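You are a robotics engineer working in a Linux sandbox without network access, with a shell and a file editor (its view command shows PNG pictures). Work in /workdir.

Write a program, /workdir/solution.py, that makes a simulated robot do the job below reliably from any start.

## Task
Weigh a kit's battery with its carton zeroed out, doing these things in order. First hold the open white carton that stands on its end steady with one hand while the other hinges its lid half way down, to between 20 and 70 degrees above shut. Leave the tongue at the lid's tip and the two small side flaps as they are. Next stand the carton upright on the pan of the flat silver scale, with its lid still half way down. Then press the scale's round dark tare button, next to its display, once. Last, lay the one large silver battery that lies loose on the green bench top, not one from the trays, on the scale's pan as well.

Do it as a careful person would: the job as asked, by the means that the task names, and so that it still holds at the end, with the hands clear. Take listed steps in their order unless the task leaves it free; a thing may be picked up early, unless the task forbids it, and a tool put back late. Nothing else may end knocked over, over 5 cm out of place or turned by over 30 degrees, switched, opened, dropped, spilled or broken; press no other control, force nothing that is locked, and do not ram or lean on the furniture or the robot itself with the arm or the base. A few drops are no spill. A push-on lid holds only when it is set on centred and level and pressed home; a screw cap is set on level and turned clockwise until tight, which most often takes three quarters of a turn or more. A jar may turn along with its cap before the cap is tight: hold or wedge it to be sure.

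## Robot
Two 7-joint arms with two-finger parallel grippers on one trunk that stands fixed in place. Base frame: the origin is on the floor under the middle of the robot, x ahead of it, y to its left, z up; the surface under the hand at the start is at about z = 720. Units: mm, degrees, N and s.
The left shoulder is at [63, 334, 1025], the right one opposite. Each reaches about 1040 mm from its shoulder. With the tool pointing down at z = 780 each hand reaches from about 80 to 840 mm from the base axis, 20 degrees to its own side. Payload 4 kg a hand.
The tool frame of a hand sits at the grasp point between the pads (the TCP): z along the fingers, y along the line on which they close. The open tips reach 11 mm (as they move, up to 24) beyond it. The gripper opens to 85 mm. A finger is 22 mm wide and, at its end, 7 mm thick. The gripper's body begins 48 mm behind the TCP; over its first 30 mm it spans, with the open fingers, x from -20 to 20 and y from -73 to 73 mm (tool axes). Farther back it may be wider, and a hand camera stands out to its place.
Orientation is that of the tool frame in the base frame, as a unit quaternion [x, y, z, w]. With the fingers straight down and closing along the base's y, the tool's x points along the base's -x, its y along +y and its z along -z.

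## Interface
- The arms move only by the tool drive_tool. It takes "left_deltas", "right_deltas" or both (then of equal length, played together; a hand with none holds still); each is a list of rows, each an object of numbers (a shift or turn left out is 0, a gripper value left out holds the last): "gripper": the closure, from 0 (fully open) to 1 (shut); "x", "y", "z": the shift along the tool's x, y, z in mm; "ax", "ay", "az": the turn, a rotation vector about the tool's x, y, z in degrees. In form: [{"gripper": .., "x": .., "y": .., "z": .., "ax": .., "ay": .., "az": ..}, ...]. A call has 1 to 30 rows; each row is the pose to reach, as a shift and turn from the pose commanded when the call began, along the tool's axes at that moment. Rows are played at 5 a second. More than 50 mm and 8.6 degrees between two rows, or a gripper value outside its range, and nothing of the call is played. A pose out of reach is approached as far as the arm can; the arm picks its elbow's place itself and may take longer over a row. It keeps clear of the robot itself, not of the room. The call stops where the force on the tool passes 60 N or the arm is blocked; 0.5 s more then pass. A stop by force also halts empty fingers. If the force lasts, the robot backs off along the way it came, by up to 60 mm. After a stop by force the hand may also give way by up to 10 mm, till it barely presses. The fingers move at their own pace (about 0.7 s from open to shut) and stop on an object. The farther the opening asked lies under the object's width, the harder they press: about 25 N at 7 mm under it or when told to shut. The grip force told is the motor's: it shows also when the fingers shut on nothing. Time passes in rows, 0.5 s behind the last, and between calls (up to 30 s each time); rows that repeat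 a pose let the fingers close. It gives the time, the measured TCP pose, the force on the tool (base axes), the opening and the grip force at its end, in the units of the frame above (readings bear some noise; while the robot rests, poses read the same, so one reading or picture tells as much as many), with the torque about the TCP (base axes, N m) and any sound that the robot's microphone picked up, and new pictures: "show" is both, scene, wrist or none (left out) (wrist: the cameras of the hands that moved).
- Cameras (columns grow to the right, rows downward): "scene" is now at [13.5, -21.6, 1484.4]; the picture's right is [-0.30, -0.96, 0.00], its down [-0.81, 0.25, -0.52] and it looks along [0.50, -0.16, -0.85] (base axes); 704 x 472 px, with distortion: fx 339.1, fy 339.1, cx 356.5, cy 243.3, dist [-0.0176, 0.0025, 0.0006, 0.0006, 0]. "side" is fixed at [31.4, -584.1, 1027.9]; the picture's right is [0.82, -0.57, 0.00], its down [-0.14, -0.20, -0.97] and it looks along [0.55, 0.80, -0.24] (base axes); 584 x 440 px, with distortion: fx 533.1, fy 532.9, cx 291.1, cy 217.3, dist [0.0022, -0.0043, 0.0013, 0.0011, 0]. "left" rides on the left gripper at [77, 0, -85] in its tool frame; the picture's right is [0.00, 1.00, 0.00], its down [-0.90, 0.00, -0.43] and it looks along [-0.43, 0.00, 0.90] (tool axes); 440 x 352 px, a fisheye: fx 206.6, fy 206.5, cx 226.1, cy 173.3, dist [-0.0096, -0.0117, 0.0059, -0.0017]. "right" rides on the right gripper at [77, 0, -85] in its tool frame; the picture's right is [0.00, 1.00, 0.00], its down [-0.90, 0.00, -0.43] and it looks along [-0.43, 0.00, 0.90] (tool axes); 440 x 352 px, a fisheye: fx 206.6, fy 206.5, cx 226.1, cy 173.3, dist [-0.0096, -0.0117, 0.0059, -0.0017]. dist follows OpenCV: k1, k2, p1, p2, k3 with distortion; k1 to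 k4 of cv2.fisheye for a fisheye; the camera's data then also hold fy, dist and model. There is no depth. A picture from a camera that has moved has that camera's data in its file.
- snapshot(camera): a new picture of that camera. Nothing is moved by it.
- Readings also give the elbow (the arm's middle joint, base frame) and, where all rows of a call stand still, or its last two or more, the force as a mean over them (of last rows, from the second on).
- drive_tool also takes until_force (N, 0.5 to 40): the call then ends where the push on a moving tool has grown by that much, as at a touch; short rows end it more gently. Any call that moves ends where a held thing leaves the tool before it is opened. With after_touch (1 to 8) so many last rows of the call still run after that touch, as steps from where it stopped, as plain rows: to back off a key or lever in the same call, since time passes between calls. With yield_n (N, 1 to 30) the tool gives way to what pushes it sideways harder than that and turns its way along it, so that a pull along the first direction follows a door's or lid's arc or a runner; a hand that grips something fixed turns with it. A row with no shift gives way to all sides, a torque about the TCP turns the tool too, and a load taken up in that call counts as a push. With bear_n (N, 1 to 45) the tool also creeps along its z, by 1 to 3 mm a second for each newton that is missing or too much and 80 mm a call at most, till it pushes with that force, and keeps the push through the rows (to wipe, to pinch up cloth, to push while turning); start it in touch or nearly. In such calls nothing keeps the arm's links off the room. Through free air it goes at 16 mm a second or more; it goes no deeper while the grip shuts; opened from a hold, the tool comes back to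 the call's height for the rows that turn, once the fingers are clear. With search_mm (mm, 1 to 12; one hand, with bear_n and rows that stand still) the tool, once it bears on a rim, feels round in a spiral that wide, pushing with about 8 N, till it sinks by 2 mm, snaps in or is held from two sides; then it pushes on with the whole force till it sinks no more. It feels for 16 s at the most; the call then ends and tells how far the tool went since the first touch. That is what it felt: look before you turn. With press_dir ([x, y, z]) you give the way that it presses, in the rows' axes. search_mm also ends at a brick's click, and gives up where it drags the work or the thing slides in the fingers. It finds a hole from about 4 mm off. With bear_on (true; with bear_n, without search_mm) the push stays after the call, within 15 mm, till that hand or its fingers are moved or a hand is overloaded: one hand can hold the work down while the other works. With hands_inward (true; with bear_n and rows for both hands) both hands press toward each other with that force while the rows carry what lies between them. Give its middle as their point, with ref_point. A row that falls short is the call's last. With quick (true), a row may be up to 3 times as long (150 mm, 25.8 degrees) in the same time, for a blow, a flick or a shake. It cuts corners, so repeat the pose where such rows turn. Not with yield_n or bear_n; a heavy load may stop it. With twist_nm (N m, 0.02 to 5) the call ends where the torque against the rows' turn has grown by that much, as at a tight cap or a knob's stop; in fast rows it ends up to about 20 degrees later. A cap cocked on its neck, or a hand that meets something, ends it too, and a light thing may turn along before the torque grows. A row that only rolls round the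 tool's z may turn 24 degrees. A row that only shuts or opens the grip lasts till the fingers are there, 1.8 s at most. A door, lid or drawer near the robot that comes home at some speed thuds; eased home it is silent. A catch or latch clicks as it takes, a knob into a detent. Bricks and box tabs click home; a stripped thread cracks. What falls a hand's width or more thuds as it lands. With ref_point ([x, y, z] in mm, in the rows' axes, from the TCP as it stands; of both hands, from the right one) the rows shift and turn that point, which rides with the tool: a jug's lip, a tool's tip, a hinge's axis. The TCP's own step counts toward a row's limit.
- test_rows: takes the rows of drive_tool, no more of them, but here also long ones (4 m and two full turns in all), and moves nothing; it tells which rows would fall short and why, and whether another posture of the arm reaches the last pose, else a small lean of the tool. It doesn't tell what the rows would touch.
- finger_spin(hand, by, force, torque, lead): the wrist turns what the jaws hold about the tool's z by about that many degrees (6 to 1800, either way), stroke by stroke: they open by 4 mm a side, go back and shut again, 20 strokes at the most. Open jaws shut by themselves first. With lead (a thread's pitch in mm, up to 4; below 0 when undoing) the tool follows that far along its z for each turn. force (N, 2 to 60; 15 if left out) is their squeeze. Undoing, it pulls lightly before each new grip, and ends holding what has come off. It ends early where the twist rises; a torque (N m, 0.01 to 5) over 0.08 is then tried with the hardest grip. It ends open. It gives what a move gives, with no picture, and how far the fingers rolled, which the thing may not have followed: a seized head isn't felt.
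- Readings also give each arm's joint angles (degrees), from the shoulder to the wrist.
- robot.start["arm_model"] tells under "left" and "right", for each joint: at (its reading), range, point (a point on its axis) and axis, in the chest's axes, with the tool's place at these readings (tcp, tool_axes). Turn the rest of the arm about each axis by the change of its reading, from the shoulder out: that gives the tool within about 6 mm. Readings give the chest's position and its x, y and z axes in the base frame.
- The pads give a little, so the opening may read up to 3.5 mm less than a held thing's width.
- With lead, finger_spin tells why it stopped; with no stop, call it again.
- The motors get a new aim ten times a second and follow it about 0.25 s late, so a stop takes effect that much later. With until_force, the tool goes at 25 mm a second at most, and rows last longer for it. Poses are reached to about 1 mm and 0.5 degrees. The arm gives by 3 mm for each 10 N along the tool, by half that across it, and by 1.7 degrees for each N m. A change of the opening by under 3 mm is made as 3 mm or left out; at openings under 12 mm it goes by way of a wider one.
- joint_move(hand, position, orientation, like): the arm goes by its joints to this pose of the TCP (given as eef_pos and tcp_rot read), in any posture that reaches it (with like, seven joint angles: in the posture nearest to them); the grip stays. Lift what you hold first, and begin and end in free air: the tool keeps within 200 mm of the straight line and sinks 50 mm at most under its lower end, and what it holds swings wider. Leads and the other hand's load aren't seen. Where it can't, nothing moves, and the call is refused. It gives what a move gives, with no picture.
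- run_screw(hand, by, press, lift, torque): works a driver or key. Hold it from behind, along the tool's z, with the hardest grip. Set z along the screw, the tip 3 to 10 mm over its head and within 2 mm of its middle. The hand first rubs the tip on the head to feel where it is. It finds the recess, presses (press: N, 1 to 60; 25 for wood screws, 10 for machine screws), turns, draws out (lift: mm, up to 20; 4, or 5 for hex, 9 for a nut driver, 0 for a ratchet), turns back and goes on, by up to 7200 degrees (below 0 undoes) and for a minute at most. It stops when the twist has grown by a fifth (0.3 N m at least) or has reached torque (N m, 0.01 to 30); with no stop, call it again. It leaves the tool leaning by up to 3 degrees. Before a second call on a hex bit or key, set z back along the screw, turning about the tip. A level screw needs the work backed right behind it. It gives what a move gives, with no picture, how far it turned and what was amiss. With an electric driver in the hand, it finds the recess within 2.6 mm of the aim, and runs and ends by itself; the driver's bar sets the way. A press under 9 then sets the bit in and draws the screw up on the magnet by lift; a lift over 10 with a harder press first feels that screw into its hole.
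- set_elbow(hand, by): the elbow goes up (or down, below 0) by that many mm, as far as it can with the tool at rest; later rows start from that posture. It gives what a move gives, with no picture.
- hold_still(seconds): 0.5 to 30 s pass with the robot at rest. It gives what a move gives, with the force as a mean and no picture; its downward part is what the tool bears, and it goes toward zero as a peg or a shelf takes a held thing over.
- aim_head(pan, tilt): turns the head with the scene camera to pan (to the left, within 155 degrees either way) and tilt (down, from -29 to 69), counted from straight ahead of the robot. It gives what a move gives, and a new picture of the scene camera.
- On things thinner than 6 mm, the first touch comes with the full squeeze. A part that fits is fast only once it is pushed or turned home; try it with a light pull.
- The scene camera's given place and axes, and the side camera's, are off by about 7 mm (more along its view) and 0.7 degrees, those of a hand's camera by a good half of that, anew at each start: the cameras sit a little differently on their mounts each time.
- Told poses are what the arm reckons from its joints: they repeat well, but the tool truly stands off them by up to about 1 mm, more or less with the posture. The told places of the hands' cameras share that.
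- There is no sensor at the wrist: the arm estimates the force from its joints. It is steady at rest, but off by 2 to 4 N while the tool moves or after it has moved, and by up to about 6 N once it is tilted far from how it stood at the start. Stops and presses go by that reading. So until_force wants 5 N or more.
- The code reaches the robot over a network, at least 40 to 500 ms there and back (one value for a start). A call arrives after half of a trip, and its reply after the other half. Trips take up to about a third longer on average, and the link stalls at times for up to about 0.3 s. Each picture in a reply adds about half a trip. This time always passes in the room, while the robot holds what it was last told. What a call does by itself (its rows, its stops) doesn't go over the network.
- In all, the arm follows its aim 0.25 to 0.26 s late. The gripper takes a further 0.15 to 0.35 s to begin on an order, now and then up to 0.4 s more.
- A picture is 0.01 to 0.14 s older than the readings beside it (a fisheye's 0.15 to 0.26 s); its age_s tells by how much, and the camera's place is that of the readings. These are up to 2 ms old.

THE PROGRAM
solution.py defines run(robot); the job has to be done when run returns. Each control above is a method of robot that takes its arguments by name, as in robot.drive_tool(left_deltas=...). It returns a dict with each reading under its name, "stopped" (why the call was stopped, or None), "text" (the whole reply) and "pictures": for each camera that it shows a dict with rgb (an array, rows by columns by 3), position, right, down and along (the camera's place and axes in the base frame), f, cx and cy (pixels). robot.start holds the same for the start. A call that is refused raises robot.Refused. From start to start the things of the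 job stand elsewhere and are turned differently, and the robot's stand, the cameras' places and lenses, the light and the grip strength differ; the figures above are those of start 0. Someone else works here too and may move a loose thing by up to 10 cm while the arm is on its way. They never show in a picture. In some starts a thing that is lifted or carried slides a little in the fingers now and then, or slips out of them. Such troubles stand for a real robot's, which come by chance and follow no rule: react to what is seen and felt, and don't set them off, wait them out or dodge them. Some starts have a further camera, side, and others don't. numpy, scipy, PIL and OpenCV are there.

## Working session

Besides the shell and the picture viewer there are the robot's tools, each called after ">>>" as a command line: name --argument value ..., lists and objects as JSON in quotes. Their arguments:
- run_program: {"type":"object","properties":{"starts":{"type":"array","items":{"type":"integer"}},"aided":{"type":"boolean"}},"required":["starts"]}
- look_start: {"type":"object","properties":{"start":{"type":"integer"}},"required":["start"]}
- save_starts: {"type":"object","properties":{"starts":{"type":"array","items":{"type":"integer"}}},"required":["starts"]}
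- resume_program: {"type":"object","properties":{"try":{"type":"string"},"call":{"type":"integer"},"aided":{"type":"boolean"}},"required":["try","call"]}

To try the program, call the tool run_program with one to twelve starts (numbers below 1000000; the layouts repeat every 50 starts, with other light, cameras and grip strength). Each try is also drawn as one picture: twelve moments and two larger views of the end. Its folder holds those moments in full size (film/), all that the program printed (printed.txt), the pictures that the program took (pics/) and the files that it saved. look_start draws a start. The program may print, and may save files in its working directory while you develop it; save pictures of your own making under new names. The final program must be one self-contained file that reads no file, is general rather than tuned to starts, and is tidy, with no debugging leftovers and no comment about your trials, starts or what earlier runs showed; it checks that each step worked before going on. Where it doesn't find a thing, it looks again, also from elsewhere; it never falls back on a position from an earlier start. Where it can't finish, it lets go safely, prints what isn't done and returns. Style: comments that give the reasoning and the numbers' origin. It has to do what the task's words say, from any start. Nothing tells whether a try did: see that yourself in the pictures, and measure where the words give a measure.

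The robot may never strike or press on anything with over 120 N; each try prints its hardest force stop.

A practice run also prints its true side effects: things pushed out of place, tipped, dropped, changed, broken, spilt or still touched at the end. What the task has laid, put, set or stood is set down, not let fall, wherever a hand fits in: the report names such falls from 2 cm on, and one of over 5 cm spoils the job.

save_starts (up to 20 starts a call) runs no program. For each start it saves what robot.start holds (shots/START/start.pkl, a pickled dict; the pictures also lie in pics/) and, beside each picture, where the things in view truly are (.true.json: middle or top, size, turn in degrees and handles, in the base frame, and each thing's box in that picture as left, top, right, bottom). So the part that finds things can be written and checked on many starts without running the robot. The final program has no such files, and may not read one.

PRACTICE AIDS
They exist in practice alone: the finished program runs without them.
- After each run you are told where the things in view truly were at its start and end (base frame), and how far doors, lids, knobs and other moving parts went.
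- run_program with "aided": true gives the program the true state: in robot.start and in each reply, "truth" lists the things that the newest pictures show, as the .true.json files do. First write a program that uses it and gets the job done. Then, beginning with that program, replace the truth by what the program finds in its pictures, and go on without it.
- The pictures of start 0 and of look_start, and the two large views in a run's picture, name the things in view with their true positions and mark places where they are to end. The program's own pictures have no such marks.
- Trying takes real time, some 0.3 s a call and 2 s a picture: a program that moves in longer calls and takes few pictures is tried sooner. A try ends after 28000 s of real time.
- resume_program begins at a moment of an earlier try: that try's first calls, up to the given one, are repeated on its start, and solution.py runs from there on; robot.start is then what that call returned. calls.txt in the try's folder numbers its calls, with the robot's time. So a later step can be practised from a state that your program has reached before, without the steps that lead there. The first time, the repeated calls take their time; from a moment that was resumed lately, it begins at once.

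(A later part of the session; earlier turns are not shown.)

```bash
cd /workdir; cat src/c_view.py
```

```text
# --------------------------------------------------------------------------- pictures

class View:
    """A picture with its camera, and for each pixel how unlike the green bench it is."""

    def __init__(self, picture, robot_balls):
        self.rgb = np.asarray(picture["rgb"], np.float32)
        self.place = np.array(picture["position"], float)
        self.axes = np.array([picture["right"], picture["down"], picture["along"]], float)
        self.focal = np.array([picture["f"], picture.get("fy", picture["f"])])
        self.centre = np.array([picture["cx"], picture["cy"]])
        self.dist = np.array(picture.get("dist", np.zeros(5)), float)
        self.fisheye = picture.get("model") == "fisheye"
        smooth = cv2.GaussianBlur(self.rgb, (0, 0), 0.7)
        self.grey = np.log(smooth.mean(axis=2) + 8)
        # Green over red is the bench's mark: shadows leave it alone, and dividing by the
        # bench's own value takes out most of a colour cast.
        greenness = np.log((smooth[..., 1] + 6) / (smooth[..., 0] + 6))
        bench = greenness > 0.3
        typical = np.median(greenness[bench]) if bench.any() else 0.6
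        self.thing = np.clip((0.85 - greenness / typical) / 0.5, 0, 1).astype(np.float32)
        self.yellow = np.log((smooth[..., 0] + 8) / (smooth[..., 2] + 8))
        # A hand camera sits inside the balls that cover it; those hide nothing from it.
        near = np.linalg.norm(robot_balls[:, :3] - self.place, axis=1) < robot_balls[:, 3] + 15
        self.robot_balls = robot_balls[~near]

    def project(self, points):
        x, y, z = np.moveaxis((np.asarray(points, float) - self.place) @ self.axes.T, -1, 0)
        k = self.dist
        if self.fisheye:
            r = np.hypot(x, y) + 1e-9
            angle = np.arctan2(r, z)
            a2 = np.minimum(angle ** 2, 2.0)     # the polynomial holds only inside the picture
            gain = angle * (1 + a2 * (k[0] + a2 * (k[1] + a2 * (k[2] + a2 * k[3])))) / r
            return np.stack([x * gain, y * gain], axis=-1) * self.focal + self.centre
        x, y = x / np.maximum(z, 1.0), y / np.maximum(z, 1.0)
        r2 = np.minimum(x * x + y * y, 4.0)
        gain = 1 + r2 * (k[0] + r2 * (k[1] + r2 * k[4]))
        return np.stack([x * gain + 2 * k[2] * x * y + k[3] * (r2 + 2 * x * x),
                         y * gain + 2 * k[3] * x * y + k[2] * (r2 + 2 * y * y)],
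                        axis=-1) * self.focal + self.centre

    def sample(self, image, points, outside=0.0):
        """The image's values where points in space show; the points may have any shape."""
        pixels = self.project(points).astype(np.float32)
        flat = np.pad(pixels.reshape(-1, 2), ((0, -pixels[..., 0].size % 512 + 512), (0, 0)))
        values = cv2.remap(image, flat.reshape(-1, 512, 2), None, cv2.INTER_LINEAR, borderValue=outside)
        return values.ravel()[:pixels[..., 0].size].reshape(pixels.shape[:-1])

    def sees(self, points):
        """Whether each point is inside the picture and not behind the robot."""
        pixels = self.project(points)
        inside = np.all((pixels > 2) & (pixels < np.array(self.grey.shape[::-1]) - 3), axis=-1)
        # The fisheye's round picture ends about 62 degrees off its axis.
        rays = unit(points - self.place)
        inside &= rays @ self.axes[2] > cos(60.0)
        reach = np.linalg.norm(points - self.place, axis=-1, keepdims=True)
        centres = self.robot_balls[:, :3] - self.place
        along = rays @ centres.T
        miss = np.sum(centres ** 2, axis=1) - along ** 2
        return inside & ~np.any((along > 0) & (along < reach) & (miss < self.robot_balls[:, 3] ** 2), axis=-1)


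class Clutter:
    """Where something may stand on the bench, as a grid of 10 mm cells.

    A cell is free if any picture shows bench behind it; what is left is an outer bound
    of the things, so nearness to it is a cost and not a ban.
    """
    CELL = 10.0
    LOW = np.array([100.0, -520.0, BENCH_Z + 5])
    SHAPE = (82, 112, 12)

    def __init__(self, views):
        self.centres = self.LOW + self.CELL * np.moveaxis(np.indices(self.SHAPE), 0, -1)
        taken = np.ones(self.SHAPE, bool)
        for view in views:
            # Widen the things by 3 pixels, about the error of the cameras' places.
            solid = cv2.morphologyEx((view.thing > 0.5).astype(np.uint8), cv2.MORPH_OPEN, np.ones((2, 2)))
            solid = cv2.dilate(solid, np.ones((7, 7))).astype(np.float32)
            taken[taken] = view.sample(solid, self.centres[taken], 1.0) > 0.5
        # Nothing floats in the air, but a tub may widen upward, by one cell in four.
        for z in range(1, self.SHAPE[2]):
            below = taken[..., z - 1]
            taken[..., z] &= below if z % 4 else ndimage.binary_dilation(below, np.ones((3, 3)))
        self.taken = ndimage.binary_opening(taken, np.ones((2, 2, 1)))       # slivers are no things

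    def without(self, *boxes):
        """The distance field, less the columns that stand in boxes (pose, half length, half width, height)."""
        taken = self.taken.copy()
        for pose, half_x, half_y, height in boxes:
            x, y, z = np.moveaxis(pose.local(self.centres), -1, 0)
            taller = np.any(taken & (z > height), axis=2, keepdims=True)
            taken &= taller | (np.abs(x) > half_x) | (np.abs(y) > half_y)
        return ndimage.distance_transform_edt(~taken) * self.CELL - self.CELL / 2

    @classmethod
    def room(cls, field, balls):
        """How far each ball stays from what the field holds."""
        index = (balls[..., :3] - cls.LOW) / cls.CELL
        inside = np.clip(index, 0, np.array(cls.SHAPE) - 1)
        near = ndimage.map_coordinates(field, inside.reshape(-1, 3).T, order=1).reshape(balls.shape[:-1])
        return np.hypot(np.maximum(near, 0), cls.CELL * np.linalg.norm(index - inside, axis=-1)) - balls[..., 3]
```

```bash
cd /workdir; cat src/d_find.py
```

```text
# --------------------------------------------------------------------------- outlines

class Probes(NamedTuple):
    """Pairs of points on either side of a shape's visible edges, in the shape's frame."""
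    inner: np.ndarray
    outer: np.ndarray
    outline: np.ndarray      # whether the outer point is off the shape
    weight: np.ndarray       # the length of edge that the pair stands for, in pixels


class Shape:
    """A thing as flat convex faces (label, corners); an edge shows where the label changes."""

    def __init__(self, faces, spacing):
        self.faces = [(label, np.array(corners, float)) for label, corners in faces]
        pieces = []
        for _, corners in self.faces:
            for a, b in zip(corners, np.roll(corners, -1, axis=0)):
                count = math.ceil(np.linalg.norm(b - a) / spacing)
                pieces += [(a + (b - a) * (i + 0.5) / count, (b - a) / count) for i in range(count)]
        pieces = np.array(pieces)
        single = np.unique(pieces[:, 0].round(1), axis=0, return_index=True)[1]
        self.middles, self.runs = pieces[single, 0], pieces[single, 1]

    def labels(self, eye, points):
        """The label of the nearest face on the ray from the eye to each point, or -1."""
        rays = points - eye
        nearest, found = np.full(len(points), np.inf), np.full(len(points), -1)
        for label, corners in self.faces:
            sides = np.roll(corners, -1, axis=0) - corners
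            normal = np.cross(sides[0], sides[1])
            depth = (corners[0] - eye) @ normal / (rays @ normal + 1e-9)
            inward = np.cross(normal, sides)
            hit = np.all((eye + rays * depth[:, None]) @ inward.T > np.sum(corners * inward, axis=1), axis=1)
            hit &= (depth > 0) & (depth < nearest)
            nearest[hit], found[hit] = depth[hit], label
        return found

    def probes(self, view, pose, offset):
        eye = pose.local(view.place)
        rays = self.middles - eye
        pixel = np.linalg.norm(rays, axis=1) / view.focal[0]
        # An edge is blurred over 3 to 4 pixels, so nearer probes would tell nothing more.
        step = unit(np.cross(rays, self.runs)) * np.maximum(offset, 1.8 * pixel)[:, None]
        first, second = self.labels(eye, self.middles + step), self.labels(eye, self.middles - step)
        step[first < second] *= -1
        keep = (first != second) & view.sees(pose.world(self.middles))
        middles, step = self.middles[keep], step[keep]
        # Edges that fall on one another in the picture, as those of a face seen edge on
        # do, share their weight: else such a pose would count one edge several times.
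        pixels = view.project(pose.world(middles))
        runs = view.project(pose.world(middles + self.runs[keep])) - pixels
        lengths, along = np.linalg.norm(runs, axis=1) + 0.01, unit(runs)
        beside = along[:, ::-1] * (1, -1)
        apart, ahead = (np.abs(axis @ pixels.T - np.sum(axis * pixels, axis=1)[:, None]) for axis in (beside, along))
        overlap = np.clip((lengths[:, None] + lengths) / 2 - ahead, 0, lengths) * (apart < 3)
        return Probes(middles + step, middles - step, np.minimum(first, second)[keep] < 0,
                      lengths ** 2 / overlap.sum(axis=1))


def rectangle(middle, half, z):
    return [(middle[0] + i * half[0], middle[1] + j * half[1], z) for i, j in ((-1, -1), (1, -1), (1, 1), (-1, 1))]


def block(outline, height, top, walls):
    """The faces of an outline raised by a height, with these labels for its top and walls."""
    low = np.array(outline, float)
    high = low + UP * height
    return [(top, high)] + [(walls[i % len(walls)], [low[i - 1], low[i], high[i], high[i - 1]])
                            for i in range(len(low))]


def carton_shape(lid):
    x, y = CARTON_W / 2, CARTON_D / 2
    faces = block(rectangle((0, 0), (x, y), 0), CARTON_H, 0, (1, 2))
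    for half, start, end in ((x, 0.0, LID_LENGTH), (x - 2, LID_LENGTH, LID_LENGTH + TONGUE_LENGTH)):
        faces.append((3, [(side * half, y - out * cos(lid), CARTON_H + out * sin(lid))
                          for side, out in ((-1, start), (1, start), (1, end), (-1, end))]))
    for side in (-1, 1):
        faces.append((4, [(side * (x + out * sin(FLAP_LEAN)), edge, CARTON_H + out * cos(FLAP_LEAN))
                          for edge, out in ((6 - y, 0), (y - 2, 0), (y - 2, FLAP_LENGTH), (6 - y, FLAP_LENGTH))]))
    return Shape(faces, 3.0)


def scale_shape():
    inner = rectangle((0, 0), (SCALE_L / 2 - SCALE_CORNER, SCALE_W / 2 - SCALE_CORNER), 0)
    outline = [corner + SCALE_CORNER * heading(180 + 90 * i + angle)
               for i, corner in enumerate(inner) for angle in (0, 30, 60, 90)]
    button = [(*BUTTON_AT, SCALE_H + 2) + BUTTON_RADIUS * heading(angle) for angle in range(0, 360, 30)]
    # The lower half of its walls mirrors the bench and does not show.
    return Shape(block(np.array(outline) + UP * SCALE_H / 2, SCALE_H / 2, 0, (0,))
                 + [(1, button), (2, rectangle(DISPLAY_AT, DISPLAY_HALF, SCALE_H + 0.2))], 6.0)


def cell_shape():
    tape = rectangle((CELL_L / 2 - CELL_TAPE / 2, 0), (CELL_TAPE / 2, CELL_W / 2), CELL_H + 0.1)
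    wire = rectangle((CELL_L / 2 + CELL_LEAD / 2 - 4, 0), (CELL_LEAD / 2 - 4, 2), CELL_H / 2)
    plug = rectangle((CELL_L / 2 + CELL_LEAD - 4, 0), (4, 3.5), CELL_H / 2)
    return Shape(block(rectangle((0, 0), (CELL_L / 2, CELL_W / 2), 0), CELL_H, 0, (0,))
                 + [(1, tape), (2, wire), (3, plug)], 3.0)


SCALE, CELL = scale_shape(), cell_shape()


def agreement(views, probes, places, turns, shading=1.0):
    """How well each of a stack of poses puts the probes astride the pictures' edges, -1 to 1.

    An edge counts where bench lies outside it or, by the share given as shading, where the
    brightness steps; bench inside the shape speaks against the pose.
    """
    total, weights = 0.0, 20.0       # a few pixels of matching edge prove nothing
    for view, probe in zip(views, probes):
        points = np.stack([probe.inner, probe.outer]) @ np.swapaxes(turns, 1, 2)[:, None] + places[:, None, None]
        (thing, beyond), (grey, other_grey) = (np.swapaxes(view.sample(image, points, 1.0), 0, 1)
                                               for image in (view.thing, view.grey))
        # A step of 15 percent, five times the grain, counts half.
        step = np.abs(grey - other_grey)
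        edge = np.maximum(probe.outline * (thing - beyond), shading * step / (step + 0.15))
        # Edges within the shape depend on the light, so they have less say.
        weight = probe.weight * np.where(probe.outline, 1.0, 0.4 * shading)
        total, weights = total + (thing * edge - 0.5 * (1 - thing)) @ weight, weights + weight.sum()
    return total / weights + np.zeros(len(places))


class Fit(NamedTuple):
    pose: Pose
    score: float


LEVEL = np.eye(3)[:2]


def fit(shape, start, views, spread, shading=1.0, shifts=LEVEL, axis=UP, pivot=None):
    """The best pose within about twice the spread (mm), by rounds of random tries that close in.

    The thing may shift along the rows of shifts and turn about the axis through the pivot.
    """
    dice = np.random.default_rng(0)
    radius = np.linalg.norm(shape.middles - shape.middles.mean(axis=0), axis=1).mean()
    pivot = start.p if pivot is None else pivot
    tries = np.vstack([np.zeros(len(shifts) + 1), dice.normal(0, spread, (400, len(shifts) + 1))])
    pose = start
    while True:
        probes = [shape.probes(view, pose, min(6.0, 0.6 * spread)) for view in views]
        turns = Rotation.from_rotvec(np.outer(tries[:, -1] / radius, axis)).as_matrix()
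        places = pivot + turns @ (start.p - pivot) + tries[:, :-1] @ shifts
        scores = agreement(views, probes, places, turns @ start.R, shading)
        order = np.argsort(-scores)
        pose = Pose(places[order[0]], turns[order[0]] @ start.R)
        if spread < 0.4:
            return Fit(pose, float(scores[order[0]]))
        # Steps along the differences of good tries follow a ridge that plain noise would miss.
        spread *= 0.7
        good = tries[order[:20]]
        a, b, c = good[dice.integers(0, len(good), (3, 160))]
        tries = np.vstack([good, a + 0.7 * (b - c) + dice.normal(0, 0.4 * spread, a.shape)])


def match(shape, pose, views):
    """The fit at a pose with its height left free: close by, a camera's last 2 mm of error show."""
    return fit(shape, pose, views, 1.5, shifts=np.eye(3))


def mount_error(view, tool):
    """How far a hand's camera sits off its told place (tool axes), from its own open fingers."""
    # Each pad shows its light narrow side and its dark gripping face; it is 36 long.
    faces = []
    for side in (-1, 1):
        inner, outer = side * FULL_OPENING / 2, side * (FULL_OPENING / 2 + 6.5)
        faces += [(0, [(11, inner, 8), (11, outer, 8), (11, outer, -28), (11, inner, -28)]),
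                  (1, [(11, inner, 8), (-11, inner, 8), (-11, inner, -28), (11, inner, -28)])]
    pads = fit(Shape(faces, 1.5), tool, [view], 5.0, shifts=np.eye(3), axis=np.zeros(3))
    return -tool.local(pads.pose.p) if pads.score > 0.55 else np.zeros(3)


# The part of the bench top that the hands reach, as a map.
MAP_STEP = 4.0
MAP = np.moveaxis(np.mgrid[100:930:MAP_STEP, -480:560:MAP_STEP, BENCH_Z:BENCH_Z + 1], 0, -1)[:, :, 0]


def head_error(head, hand_views):
    """The shift that lays the head camera's map of the bench over that of the hand cameras.

    Its 0.7 degrees of error come to 10 to 25 mm on the bench, which is a carton's depth.
    """
    def edges(view):
        thing = view.sample(view.thing, MAP + UP * 10, 1.0)
        return (thing - cv2.GaussianBlur(thing, (0, 0), 4)) * view.sees(MAP)

    reach = 10
    match = cv2.matchTemplate(sum(map(edges, hand_views)), edges(head)[reach:-reach, reach:-reach], cv2.TM_CCORR)
    match = cv2.resize(match, None, fx=5, fy=5, interpolation=cv2.INTER_CUBIC)
    return np.array([*(np.array(np.unravel_index(np.argmax(match), match.shape)) - 2) / 5 - reach, 0]) * MAP_STEP


def likely_places(views, half, heights, count):
    """Where an upright thing with this half footprint, which fills these heights, stands out."""
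    rim = 12.0
    # The mean over the pictures, the near ones first; what none of them sees counts as covered.
    filled, weights = 1e-3, 1e-3
    for view in views:
        for z in heights:
            points = MAP + UP * z
            weight = view.sees(points) * view.focal[0] ** 2 / np.sum((points - view.place) ** 2, axis=-1)
            filled, weights = filled + weight * view.sample(view.thing, points), weights + weight
    solid = filled / weights
    reach = math.ceil((np.hypot(*half) + 2 * rim) / MAP_STEP)
    u, v = MAP_STEP * np.mgrid[-reach:reach + 1, -reach:reach + 1]
    contrast = np.zeros(solid.shape)
    for yaw in range(0, 180, 15):
        beyond = np.maximum(np.abs(u * cos(yaw) + v * sin(yaw)) - half[0], np.abs(v * cos(yaw) - u * sin(yaw)) - half[1])
        core, ring = beyond < 0, np.abs(beyond - rim) < rim / 2
        contrast = np.maximum(contrast, cv2.filter2D(solid, -1, core / core.sum() - ring / ring.sum()))
    peaks = np.argwhere((contrast == ndimage.maximum_filter(contrast, 11)) & (contrast > 0.15))
    peaks = sorted(map(tuple, peaks), key=lambda peak: -contrast[peak])[:count]
    return [MAP[peak] for peak in peaks]


def off_scale(scale, points):
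    """How far points are outside the scale's rim, seen from above; below 0 they are over it."""
    return (np.abs(scale.local(points)[..., :2]) - (SCALE_L / 2, SCALE_W / 2)).max(axis=-1)


def inside_pan(scale, points):
    """How far the outermost of the points is inside the pan's edge."""
    return (PAN_HALF - np.abs(scale.local(points)[..., :2] - PAN_MIDDLE)).min(axis=(-1, -2))


def resting(scale, pose):
    """The pose upright on what is under it, which is the bench or the scale."""
    on_scale = scale is not None and off_scale(scale, pose.p) < 0
    return spot([*pose.p[:2], PAN_Z if on_scale else BENCH_Z], pose.yaw)


def any_way_round(shape, views, poses, shading):
    """Fits near the best of the poses, and near the best that faces the other way."""
    shifts = np.array([(x, y, 0) for x in range(-12, 13, 4) for y in range(-12, 13, 4)])
    rough = []
    for pose in poses:
        probes = [shape.probes(view, pose, 5.0) for view in views]
        scores = agreement(views, probes, pose.p + shifts, np.tile(pose.R, (len(shifts), 1, 1)), shading)
        rough.append(Fit(pose.shifted(shifts[np.argmax(scores)]), scores.max()))
    first = max(rough, key=lambda found: found.score)
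    second = max((found for found in rough if abs(wrap(found.pose.yaw - first.pose.yaw)) > 120),
                 key=lambda found: found.score)
    return [fit(shape, found.pose, views, 3.0, shading) for found in (first, second)]


def mark_contrast(views, channel, pose, mark, around):
    """By how much a channel is higher on a thing's mark than around it, where that shows best."""
    mark, around = pose.world(mark), pose.world(around)
    contrasts = [view.sample(channel(view), mark).mean() - np.median(view.sample(channel(view), around))
                 for view in views if view.sees(mark).all()]
    return max(contrasts, default=0.0)


def button_shows(views, scale):
    ring = heading(np.arange(0, 360, 30))
    middle = np.array([*BUTTON_AT, SCALE_H + 2])
    return mark_contrast(views, lambda view: -view.grey, scale, middle + ring * 6.5, middle + ring * 15)


def tape_shows(views, cell):
    def across(x):
        return [(x, y, CELL_H) for y in (-9, -5, 5, 9)]

    return mark_contrast(views, lambda view: view.yellow, cell, across(CELL_L / 2 - CELL_TAPE / 2),
                         across(-20) + across(0) + across(15))


YAWS = range(0, 360, 15)
# Seen from afar, the right thing matches 0.4 to 0.8 of its outline, and what merely looks
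# like it up to 0.25, or 0.5 if it is the same shape but lacks the mark. Close by the right
# one matches 0.6 and more on the bench, and 0.45 on the pan, where no green sets it off.
FAR_MATCH, SURE_MATCH, NEAR_MATCH, PAN_MATCH = 0.28, 0.45, 0.45, 0.3


def best_of(groups):
    """The best pose from groups of fits, or None; ends with the first group that leaves no doubt."""
    best = Fit(None, FAR_MATCH)
    for fits in groups:
        best = max([best, *fits], key=lambda found: found.score)
        if best.score > SURE_MATCH:
            break
    return best.pose


def find_scale(views, last):
    def groups():
        if last is not None:
            yield [found for found in [fit(SCALE, last, views, 5.0)] if found.score > SURE_MATCH]
        for place in likely_places(views, (SCALE_L / 2, SCALE_W / 2), [SCALE_H], 3):
            fits = any_way_round(SCALE, views, [spot(place, yaw) for yaw in YAWS], 0.0)
            # Its two ends have one outline: the dark button tells them apart.
            found = max((fit(SCALE, found.pose, views, 2.0) for found in fits),
                        key=lambda found: button_shows(views, found.pose))
            yield [found] if button_shows(views, found.pose) > 0.15 else []

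    return best_of(groups())


def find_carton(views, scale, last, lid):
    shape = carton_shape(lid)

    def groups():
        # Against the pan there is no green to tell it by, so there its shading has to do.
        if last is not None and last.p[2] > BENCH_Z + 9:
            yield [found for found in [fit(shape, last, views, 4.0)] if found.score > SURE_MATCH]
        for place in likely_places(views, (CARTON_W / 2, CARTON_D / 2), [15, 40, 65, 90], 6):
            yield any_way_round(shape, views, [resting(scale, spot(place, yaw)) for yaw in YAWS], 0.0)

    return best_of(groups())


def tape_places(views, scale):
    """The two yellowest small spots on the scale or beside it."""
    points = MAP + UP * np.where(off_scale(scale, MAP) < 0, SCALE_H + CELL_H, CELL_H)[..., None]
    spots = np.zeros(MAP.shape[:2])
    for view in views:
        yellow = view.sample(view.yellow, points)
        spots += (yellow - ndimage.grey_opening(yellow, 5)) * view.sees(points)
    spots *= off_scale(scale, MAP) < CELL_L
    peaks = np.argwhere(spots == ndimage.maximum_filter(spots, 11))
    return [MAP[peak] for peak in sorted(map(tuple, peaks), key=lambda peak: -spots[peak])[:2]]


def find_cell(views, scale, last):
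    """The loose battery; those in the trays have its tape, but no bench around them."""
    def taped(fits):
        return [found for found in fits if tape_shows(views, found.pose) > 0.25]

    def groups():
        if last is not None and last.p[2] > BENCH_Z + 9:
            yield taped([fit(CELL, last, views, 3.0)])
        for place in likely_places(views, (CELL_L / 2, CELL_W / 2), [CELL_H], 10):
            yield taped(any_way_round(CELL, views, [resting(scale, spot(place, yaw)) for yaw in YAWS], 0.0))
        for place in tape_places(views, scale):
            poses = [resting(scale, spot(place - heading(yaw) * (CELL_L - CELL_TAPE) / 2, yaw)) for yaw in YAWS]
            yield taped(any_way_round(CELL, views, poses, 1.0))

    return best_of(groups())


def lid_angle(views, carton):
    """The lid's angle above shut that fits the pictures best."""
    # The carton's place may be off by a millimetre or two, which would pass for several degrees.
    places = carton.p + np.mgrid[-2:3, -2:3, -2:3].reshape(3, -1).T * 0.8
    turns = np.tile(carton.R, (len(places), 1, 1))

    def score(lid):
        shape = carton_shape(lid)
        probes = [shape.probes(view, carton, 0.0) for view in views]
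        # Summed, not averaged: a lid that explains more of the edges is the likelier one.
        return (agreement(views, probes, places, turns).max() - 0.3) * sum(probe.weight.sum() for probe in probes)

    rough = max(range(0, 136, 3), key=score)
    return float(max((rough - 1, rough, rough + 1), key=score))
```

```bash
cd /workdir; cat src/e_plan.py
```

```text
# --------------------------------------------------------------------------- planning

# Swings by the joints may sink by 50 mm and the hand hangs 75 mm lower when it rolls:
# from this height on they pass over the carton's lid.
SWING_Z = BENCH_Z + 255.0

SQUEEZE = 5.0            # asked for under a thing's width: half of the 25 N that 7 mm give
CELL_OPENING = 52.0
HOLD_HEIGHT = 50.0       # half way up: the fingers stay under the lid and over the scale
LID_GOAL = 45.0          # the middle of 20 to 70
LID_SPRING = 6.0         # the crease springs back by about this much
LID_DONE = 60.0          # 70, less 4 for the measure and 6 for creeping back up


def over(arm, pose):
    """The pose lifted to swinging height, and drawn toward the shoulder where the reach runs out."""
    high = pose.at_height(SWING_Z)
    out = high.p - high.R[:, 2] * arm.hand - arm.shoulder
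    reach = math.sqrt((arm.upper + arm.fore - 45) ** 2 - out[2] ** 2)
    return high.shifted(-unit(out * (1, 1, 0)) * max(0.0, np.hypot(*out[:2]) - reach))


def carton_balls(carton):
    """Balls that cover the standing carton with its lid half way down."""
    centres = [(x, 0, z) for x in (-20, 0, 20) for z in (14, 38, 62, 86, 108)]
    return np.column_stack([carton.world(centres), np.full(len(centres), 18.0)])


def clutter_cost(field, balls, poses):
    steps = in_steps(poses, 20.0, 10.0)
    room = Clutter.room(field, np.array([placed(balls, pose) for pose in steps])).min()
    return min(60.0, 0.4 * float(shortfall(room, 25.0, -5.0)))


class Hold(NamedTuple):
    """A way to hold the carton: the fingers' heading from its own x, and their pitch.

    From a narrow side (0 or 180) the fingers close on the broad faces; from the front
    (90) on the narrow ones. Either way the top stays free and in the hand camera's view.
    """
    hand: str
    side: float
    pitch: float

    @property
    def width(self):
        return CARTON_W if self.side == 90 else CARTON_D

    @property
    def opening(self):
        return min(FULL_OPENING, self.width + 40.0)

    def poses(self, carton):
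        """Above, before and at the carton."""
        azimuth = carton.yaw + self.side
        # The pads reach about 19 mm to each side of the TCP and are to lie on the card.
        short = 2.0 if self.side == 90 else 13.0
        hold = Pose(carton.p - heading(azimuth) * short + UP * HOLD_HEIGHT, aimed(azimuth, self.pitch))
        above = Pose(hold.p - heading(azimuth) * 52.0, aimed(azimuth, 60.0)).at_height(SWING_Z)
        return [above, hold.backed(75.0), hold]


# The shut fingertips in the tool frame: the corners of their end, and those of the knee
# at which they have grown to full thickness.
FINGERTIPS = np.array([(x, side * y, z) for x in (-11, 11) for side in (-1, 1)
                       for y, z in ((7.0, TIP), (12.5, TIP - 6.5))])


def push_pose(carton, far, lid, lean, slant):
    """The shut fingers against the back of the lid when it stands at that angle.

    far points away from the holding hand. The fingers lean back as the open lid does,
    so that they pass under the tongue, and right themselves as it goes down; slant tips
    them away from the holding hand.
    """
    along, back = carton.R[:, 0], carton.R[:, 1]
    hinge = carton.world([0, CARTON_D / 2, CARTON_H])

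    def ray(angle):
        return -back * cos(angle) + UP * sin(angle)

    finger = np.clip(lid + 8.0, 90.0, lean)
    R = tool_axes(-ray(finger) * cos(slant) - far * sin(slant), far)
    corners = FINGERTIPS @ R.T
    depth = corners @ ray(lid + 90)
    touch = np.average(corners, axis=0, weights=np.exp(-(depth - depth.min()) / 6))
    # The foremost corner lies in the lid's plane, 14 mm up its 20 and at most 8 mm off
    # its middle: clear of the rim, the tongue and the flaps.
    return Pose(hinge - ray(lid + 90) * depth.min() + ray(lid) * (14.0 - touch @ ray(lid))
                + along * (8.0 * far - touch).dot(along), R)


def push_poses(carton, far, lid_now, lid_goal, lean, slant):
    """The way in from above, the arc of the push, and the way out again."""
    def behind(lid):
        return push_pose(carton, far, lid, lean, slant).shifted(
            12.0 * (carton.R[:, 1] * sin(lid) + UP * cos(lid)))

    start = behind(lid_now)
    way_in = [start.backed(60.0).at_height(SWING_Z), start.backed(60.0), start]
    count = max(2, math.ceil((lid_now - lid_goal) / 8))
    arc = [push_pose(carton, far, lid, lean, slant) for lid in np.linspace(lid_now, lid_goal, count)]
    clear = behind(lid_goal).shifted(carton.R[:, 1] * 15.0)
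    return way_in, arc, [behind(lid_goal), clear, clear.shifted(far * 40.0).at_height(SWING_Z)]


def plan_push(body, hand, carton, far, others, lid_now):
    """The best (route, lean, slant) for the hand that pushes the lid."""
    best = (NO_ROUTE, 126.0, 0.0)
    # Less lean is easier on the arm, but lets the fingers brush the tongue.
    for lean, slant, dislike in ((126.0, 0.0, 0), (126.0, 12.0, 3), (108.0, 0.0, 30), (108.0, 12.0, 33)):
        if best[0].cost < dislike:
            break
        way_in, arc, way_back = push_poses(carton, far, lid_now, LID_GOAL - LID_SPRING, lean, slant)
        route = plan_route(body.arms[hand], way_in + arc[::3] + way_back, body.angles(hand), others, 0.0)
        if route.cost + dislike < best[0].cost:
            best = (route._replace(cost=route.cost + dislike), lean, slant)
    return best


def plan_holds(body, carton, lid, field):
    """Holds that leave the other hand a way to the lid, if it is still open: [(cost, hold, route)]."""
    plans = []
    for hold in (Hold(h, s, p) for h in HANDS for s in (0, 180, 90) for p in (24.0, 34.0)):
        poses = hold.poses(carton)
        route = body.plan_alone(hold.hand, poses, hold.opening)
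        if route.cost > 120:
            continue
        # From the front the open fingers have half the room, so that hold comes second.
        cost = route.cost + clutter_cost(field, hand_balls(hold.opening), poses) + 12 * (hold.side == 90)
        if lid > LID_DONE:
            holder = body.arms[hold.hand].balls(route.trail[-1], poses[-1], hold.width)
            cost += plan_push(body, other(hold.hand), carton, heading(carton.yaw + hold.side), holder, lid)[0].cost
        plans.append((cost, hold, route))
    return sorted((plan for plan in plans if plan[0] < 250), key=lambda plan: plan[0])


def carrying(pose, thing, goal):
    """What becomes of a pose that rides with a thing when that is brought to the goal."""
    return goal.holding(pose.within(thing))


def in_tool(balls, pose):
    return np.column_stack([pose.local(balls[:, :3]), balls[:, 3]])


# Loads are carried low, so that one that slips falls less than 4 cm and the carton lands
# between the fingers. The battery's slides are harder to see, so it gets more room.
CARTON_CARRY_Z, CELL_CARRY_Z = PAN_Z + 10.0, PAN_Z + 15.0


def footprint(length, width):
    """Points along a rectangle's long sides, too close for a corner of the scale to get between."""
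    return np.array([(x, y, 0) for x in np.linspace(-length / 2, length / 2, 5) for y in (-width / 2, width / 2)])


CARTON_FOOT, CELL_BODY = footprint(CARTON_W, CARTON_D), footprint(CELL_L, CELL_W)
CELL_FOOT = np.vstack([CELL_BODY, (CELL_L / 2 + CELL_LEAD, 0, 0)])


def doorsteps(scale):
    """Points on the bench before the display, from which a load comes on beside the button."""
    return [scale.world([-SCALE_L / 2 - 70, y, 0]) for y in (10, 55)]


def button_cost(scale, stops, half_length):
    """For carrying a load over the button, which it might press if it fell."""
    line = np.array([stop.world([(x * half_length, 0, 0) for x in (-1, 0, 1)]) for stop in in_steps(stops, 10.0, 10.0)])
    return 0.4 * float(shortfall(np.linalg.norm(scale.local(line)[..., :2] - BUTTON_AT, axis=-1).min(), 40.0, 10.0))


def plan_stand(body, hold, carton, scale, field):
    """The held carton's way to the pan, as its own poses; the last one is over its goal."""
    here = body.pose(hold.hand)
    load = np.vstack([hand_balls(hold.width), in_tool(carton_balls(carton), here)])
    # Straight there, or by way of a point before the scale, to keep off its neighbours.
    vias = [None] + (doorsteps(scale) if off_scale(scale, carton.p) > 0 else [])
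    best = (math.inf,)
    for turn in sorted(range(-135, 136, 15), key=abs):
        if best[0] < 0.06 * abs(turn):
            break
        # Toward the corner farthest from the button, 15 mm inside the pan's edge: that
        # leaves room for the hand at the button and for the battery.
        half = spot([0, 0, 0], carton.yaw + turn - scale.yaw).world(CARTON_FOOT).max(axis=0)[:2]
        goal = spot(scale.world([*(PAN_MIDDLE + PAN_HALF - half - 15.0), SCALE_H]), carton.yaw + turn)
        down = carrying(here, carton, goal)
        for via in vias:
            stops = [spot(carton.p, carton.yaw)] + ([] if via is None else [spot(via, carton.yaw + turn / 2)]) + [goal]
            stops = [stop.at_height(CARTON_CARRY_Z) for stop in stops]
            way = [carrying(here, carton, stop) for stop in stops]
            cost = (0.06 * abs(turn) + (via is not None) + clutter_cost(field, load, way)
                    + 0.3 * button_cost(scale, stops, CARTON_W / 2 - 10))
            if cost < best[0]:
                way += [down, *way_out(body.arms[hold.hand], down)]
                cost += body.plan(hold.hand, way, hold.width, keep_posture=True).cost
            if cost < best[0]:
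                best = (cost, stops)
    if best[0] > 200:
        raise Trouble("the holding hand has no way to the pan")
    return best[1]


def way_out(arm, pose):
    """Back along the fingers till they are clear of any of the things, then up."""
    return [pose.backed(70.0), over(arm, pose.backed(70.0))]


def legs(stops, scale):
    """The carton's way cut into legs, after each of which the hand camera checks the hold.

    The scale slides on the bench under less force than the arm can feel, so a carton that
    has sunk in the fingers would shove it along: near its rim the legs are a third as long.
    """
    steps = in_steps(stops, 13.0, 4.0)
    cut, leg = [], []
    for step in steps:
        leg.append(step)
        near_rim = off_scale(scale, step.world(CARTON_FOOT)).min() < 15 and off_scale(scale, step.p) > -10
        if near_rim or len(leg) == 3 or step is steps[0] or step is steps[-1]:
            cut, leg = cut + [leg], []
    return cut


def press_pose(scale, side):
    """The shut fingertips on the button's top, the camera toward this side of the scale."""
    return Pose(scale.world([*BUTTON_AT, SCALE_H + BUTTON_RISE + TIP]), downward(scale.yaw + side))


def plan_press(body, scale, carton):
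    """Ways to the tare button: [(cost, hand, side, route)], best first."""
    plans = []
    for hand in HANDS:
        # From the display's end the camera sees both the button and the display.
        for side in (180.0, 150.0, 210.0):
            press = press_pose(scale, side)
            route = body.plan_alone(hand, [over(body.arms[hand], press), press.shifted(UP * 45), press], 0.0)
            room = gap(placed(hand_balls(0.0), press), carton_balls(carton))
            plans.append((route.cost + shortfall(room, 25.0, 0.0) + 0.1 * abs(side - 180), hand, side, route))
    return sorted((plan for plan in plans if plan[0] < 150), key=lambda plan: plan[0])


def cell_grasp(cell, flip):
    """Fingers down across the battery's body, their tips 1.5 mm over what it lies on."""
    return Pose(cell.p + UP * (TIP + 1.0), downward(cell.yaw + flip))


def cell_balls(cell):
    centres = [(x, 0, 15) for x in (-18, 0, 18, CELL_L / 2 + CELL_LEAD - 12)]
    return np.column_stack([cell.world(centres), np.full(len(centres), 16.0)])


def cell_goals(scale, carton, flip):
    """For each heading, the place on the pan with most room: [(cost, pose)], best first."""
    shifts = np.array([(x, y, 0) for x in range(-56, 57, 7) for y in range(-56, 57, 7)]) @ scale.R.T
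    goals = []
    for yaw in YAWS:
        middle = spot(scale.world([*PAN_MIDDLE, SCALE_H]), scale.yaw + yaw)
        balls = np.vstack([placed(hand_balls(CELL_OPENING), cell_grasp(middle, flip)), cell_balls(middle)])
        room = gap(balls + np.pad(shifts, ((0, 0), (0, 1)))[:, None], carton_balls(carton))
        cost = shortfall(inside_pan(scale, middle.world(CELL_FOOT) + shifts[:, None]), 20.0, 0.0) + shortfall(room, 28.0, 3.0)
        goals.append((cost.min(), middle.shifted(shifts[np.argmin(cost)])))
    return sorted(goals, key=lambda goal: goal[0])


def detour(field, start, end):
    """The point by way of which the battery gets from start to end with most room."""
    vias = np.array([(x, y, BENCH_Z) for x in range(200, 720, 20) for y in range(-300, 400, 20)], float)
    # One ball stands for the battery with its lead, whichever way it is turned.
    way = np.concatenate([rod(np.broadcast_to(start, vias.shape), vias, 60.0, 12),
                          rod(vias, np.broadcast_to(end, vias.shape), 60.0, 12)], axis=1)
    way[..., 2] = CELL_CARRY_Z
    lengths = np.column_stack([np.linalg.norm(vias - start, axis=1), np.linalg.norm(vias - end, axis=1)])
    tight = np.maximum(0, 20.0 - Clutter.room(field, way)) ** 2
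    cost = lengths.sum(axis=1) + (tight * np.repeat(lengths, 12, axis=1) / 12).sum(axis=1) / 100
    return vias[np.argmin(cost)]


def open_bench(field, scale):
    """The place with most room on that part of the bench which both hands reach."""
    places = np.array([(x, y, BENCH_Z + 10, 0) for x in range(280, 421, 20) for y in range(-60, 121, 20)], float)
    room = np.minimum(Clutter.room(field, places), off_scale(scale, places[:, :3]))
    return np.array([*places[np.argmax(room), :2], BENCH_Z])


def cell_ways(cell, scale, carton, field, flip):
    """Ways of the battery to the pan, as its own poses: [(cost, stops)]."""
    goals = cell_goals(scale, carton, flip)[:6]
    if off_scale(scale, cell.p) < 0:
        return [(cost, [cell, goal]) for cost, goal in goals]
    ways = []
    for doorstep in doorsteps(scale):
        via = detour(field, cell.p, doorstep)
        share = np.linalg.norm(via - cell.p) / (np.linalg.norm(via - cell.p) + np.linalg.norm(doorstep - via))
        # It is turned over the open bench, and goes on to the scale as it is to lie.
        ways += [(cost, [cell, spot(via, cell.yaw + share * wrap(goal.yaw - cell.yaw)), spot(doorstep, goal.yaw), goal])
                 for cost, goal in goals]
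    return ways


def plan_cell(body, cell, scale, carton, field):
    """Ways to move the battery, [(cost, hand, flip, stops, route)], best first.

    They end on the pan, or, if no hand reaches both it and the battery, on the open bench.
    """
    plans = []
    for relay in (False, True):
        for flip in (0.0, 180.0):
            grasp = cell_grasp(cell, flip)
            load = np.vstack([hand_balls(CELL_W), in_tool(cell_balls(cell), grasp)])
            ways = ([(0.0, [cell, spot(open_bench(field, scale), cell.yaw)])] if relay
                    else cell_ways(cell, scale, carton, field, flip))
            best = dict.fromkeys(HANDS, (math.inf,))
            for cost, stops in ways:
                stops = [stop.at_height(CELL_CARRY_Z) for stop in stops]
                way = [cell_grasp(stop, flip) for stop in stops]
                passing = np.array([placed(load, pose) for pose in in_steps(way, 20.0, 10.0)])
                cost += (0.04 * abs(wrap(stops[-1].yaw - cell.yaw)) + button_cost(scale, stops, CELL_L / 2)
                         + shortfall(gap(passing, carton_balls(carton)).min(), 20.0, 0.0)
                         + clutter_cost(field, hand_balls(CELL_OPENING), [grasp, grasp.shifted(UP * 60)])
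                         + clutter_cost(field, hand_balls(CELL_W), way))
                for hand in (hand for hand in HANDS if cost < best[hand][0]):
                    arm = body.arms[hand]
                    route = body.plan_alone(hand, [over(arm, grasp), grasp.backed(60.0), grasp, *way,
                                                   *way_out(arm, way[-1])], CELL_OPENING)
                    if route.cost < 100 and cost + route.cost < best[hand][0]:
                        best[hand] = (cost + route.cost, hand, flip, stops, route)
            plans += [plan for plan in best.values() if plan[0] < 300]
        if plans:
            break
    return sorted(plans, key=lambda plan: plan[0])


def plan_drag(body, cell, scale, field):
    """Ways to draw the battery 60 mm toward the open bench: [(cost, hand, route)], best first."""
    pull = unit((open_bench(field, scale) - cell.p) * (1, 1, 0))
    # At the end that is nearest to the open bench: if it leans on the scale, that is the low one.
    point = cell.world([16.0 * np.sign(pull @ cell.R[:, 0]), 0, CELL_H + TIP])
    plans = []
    for side in range(0, 360, 45):
        touch = Pose(point, downward(cell.yaw + side))
        way = [touch.backed(30.0), touch, touch.shifted(pull * 60)]
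        for hand in HANDS:
            route = body.plan_alone(hand, [over(body.arms[hand], touch), *way], 0.0)
            if route.cost < 100:
                plans.append((route.cost + clutter_cost(field, hand_balls(0.0), way), hand, route))
    return sorted(plans, key=lambda plan: plan[0])
```

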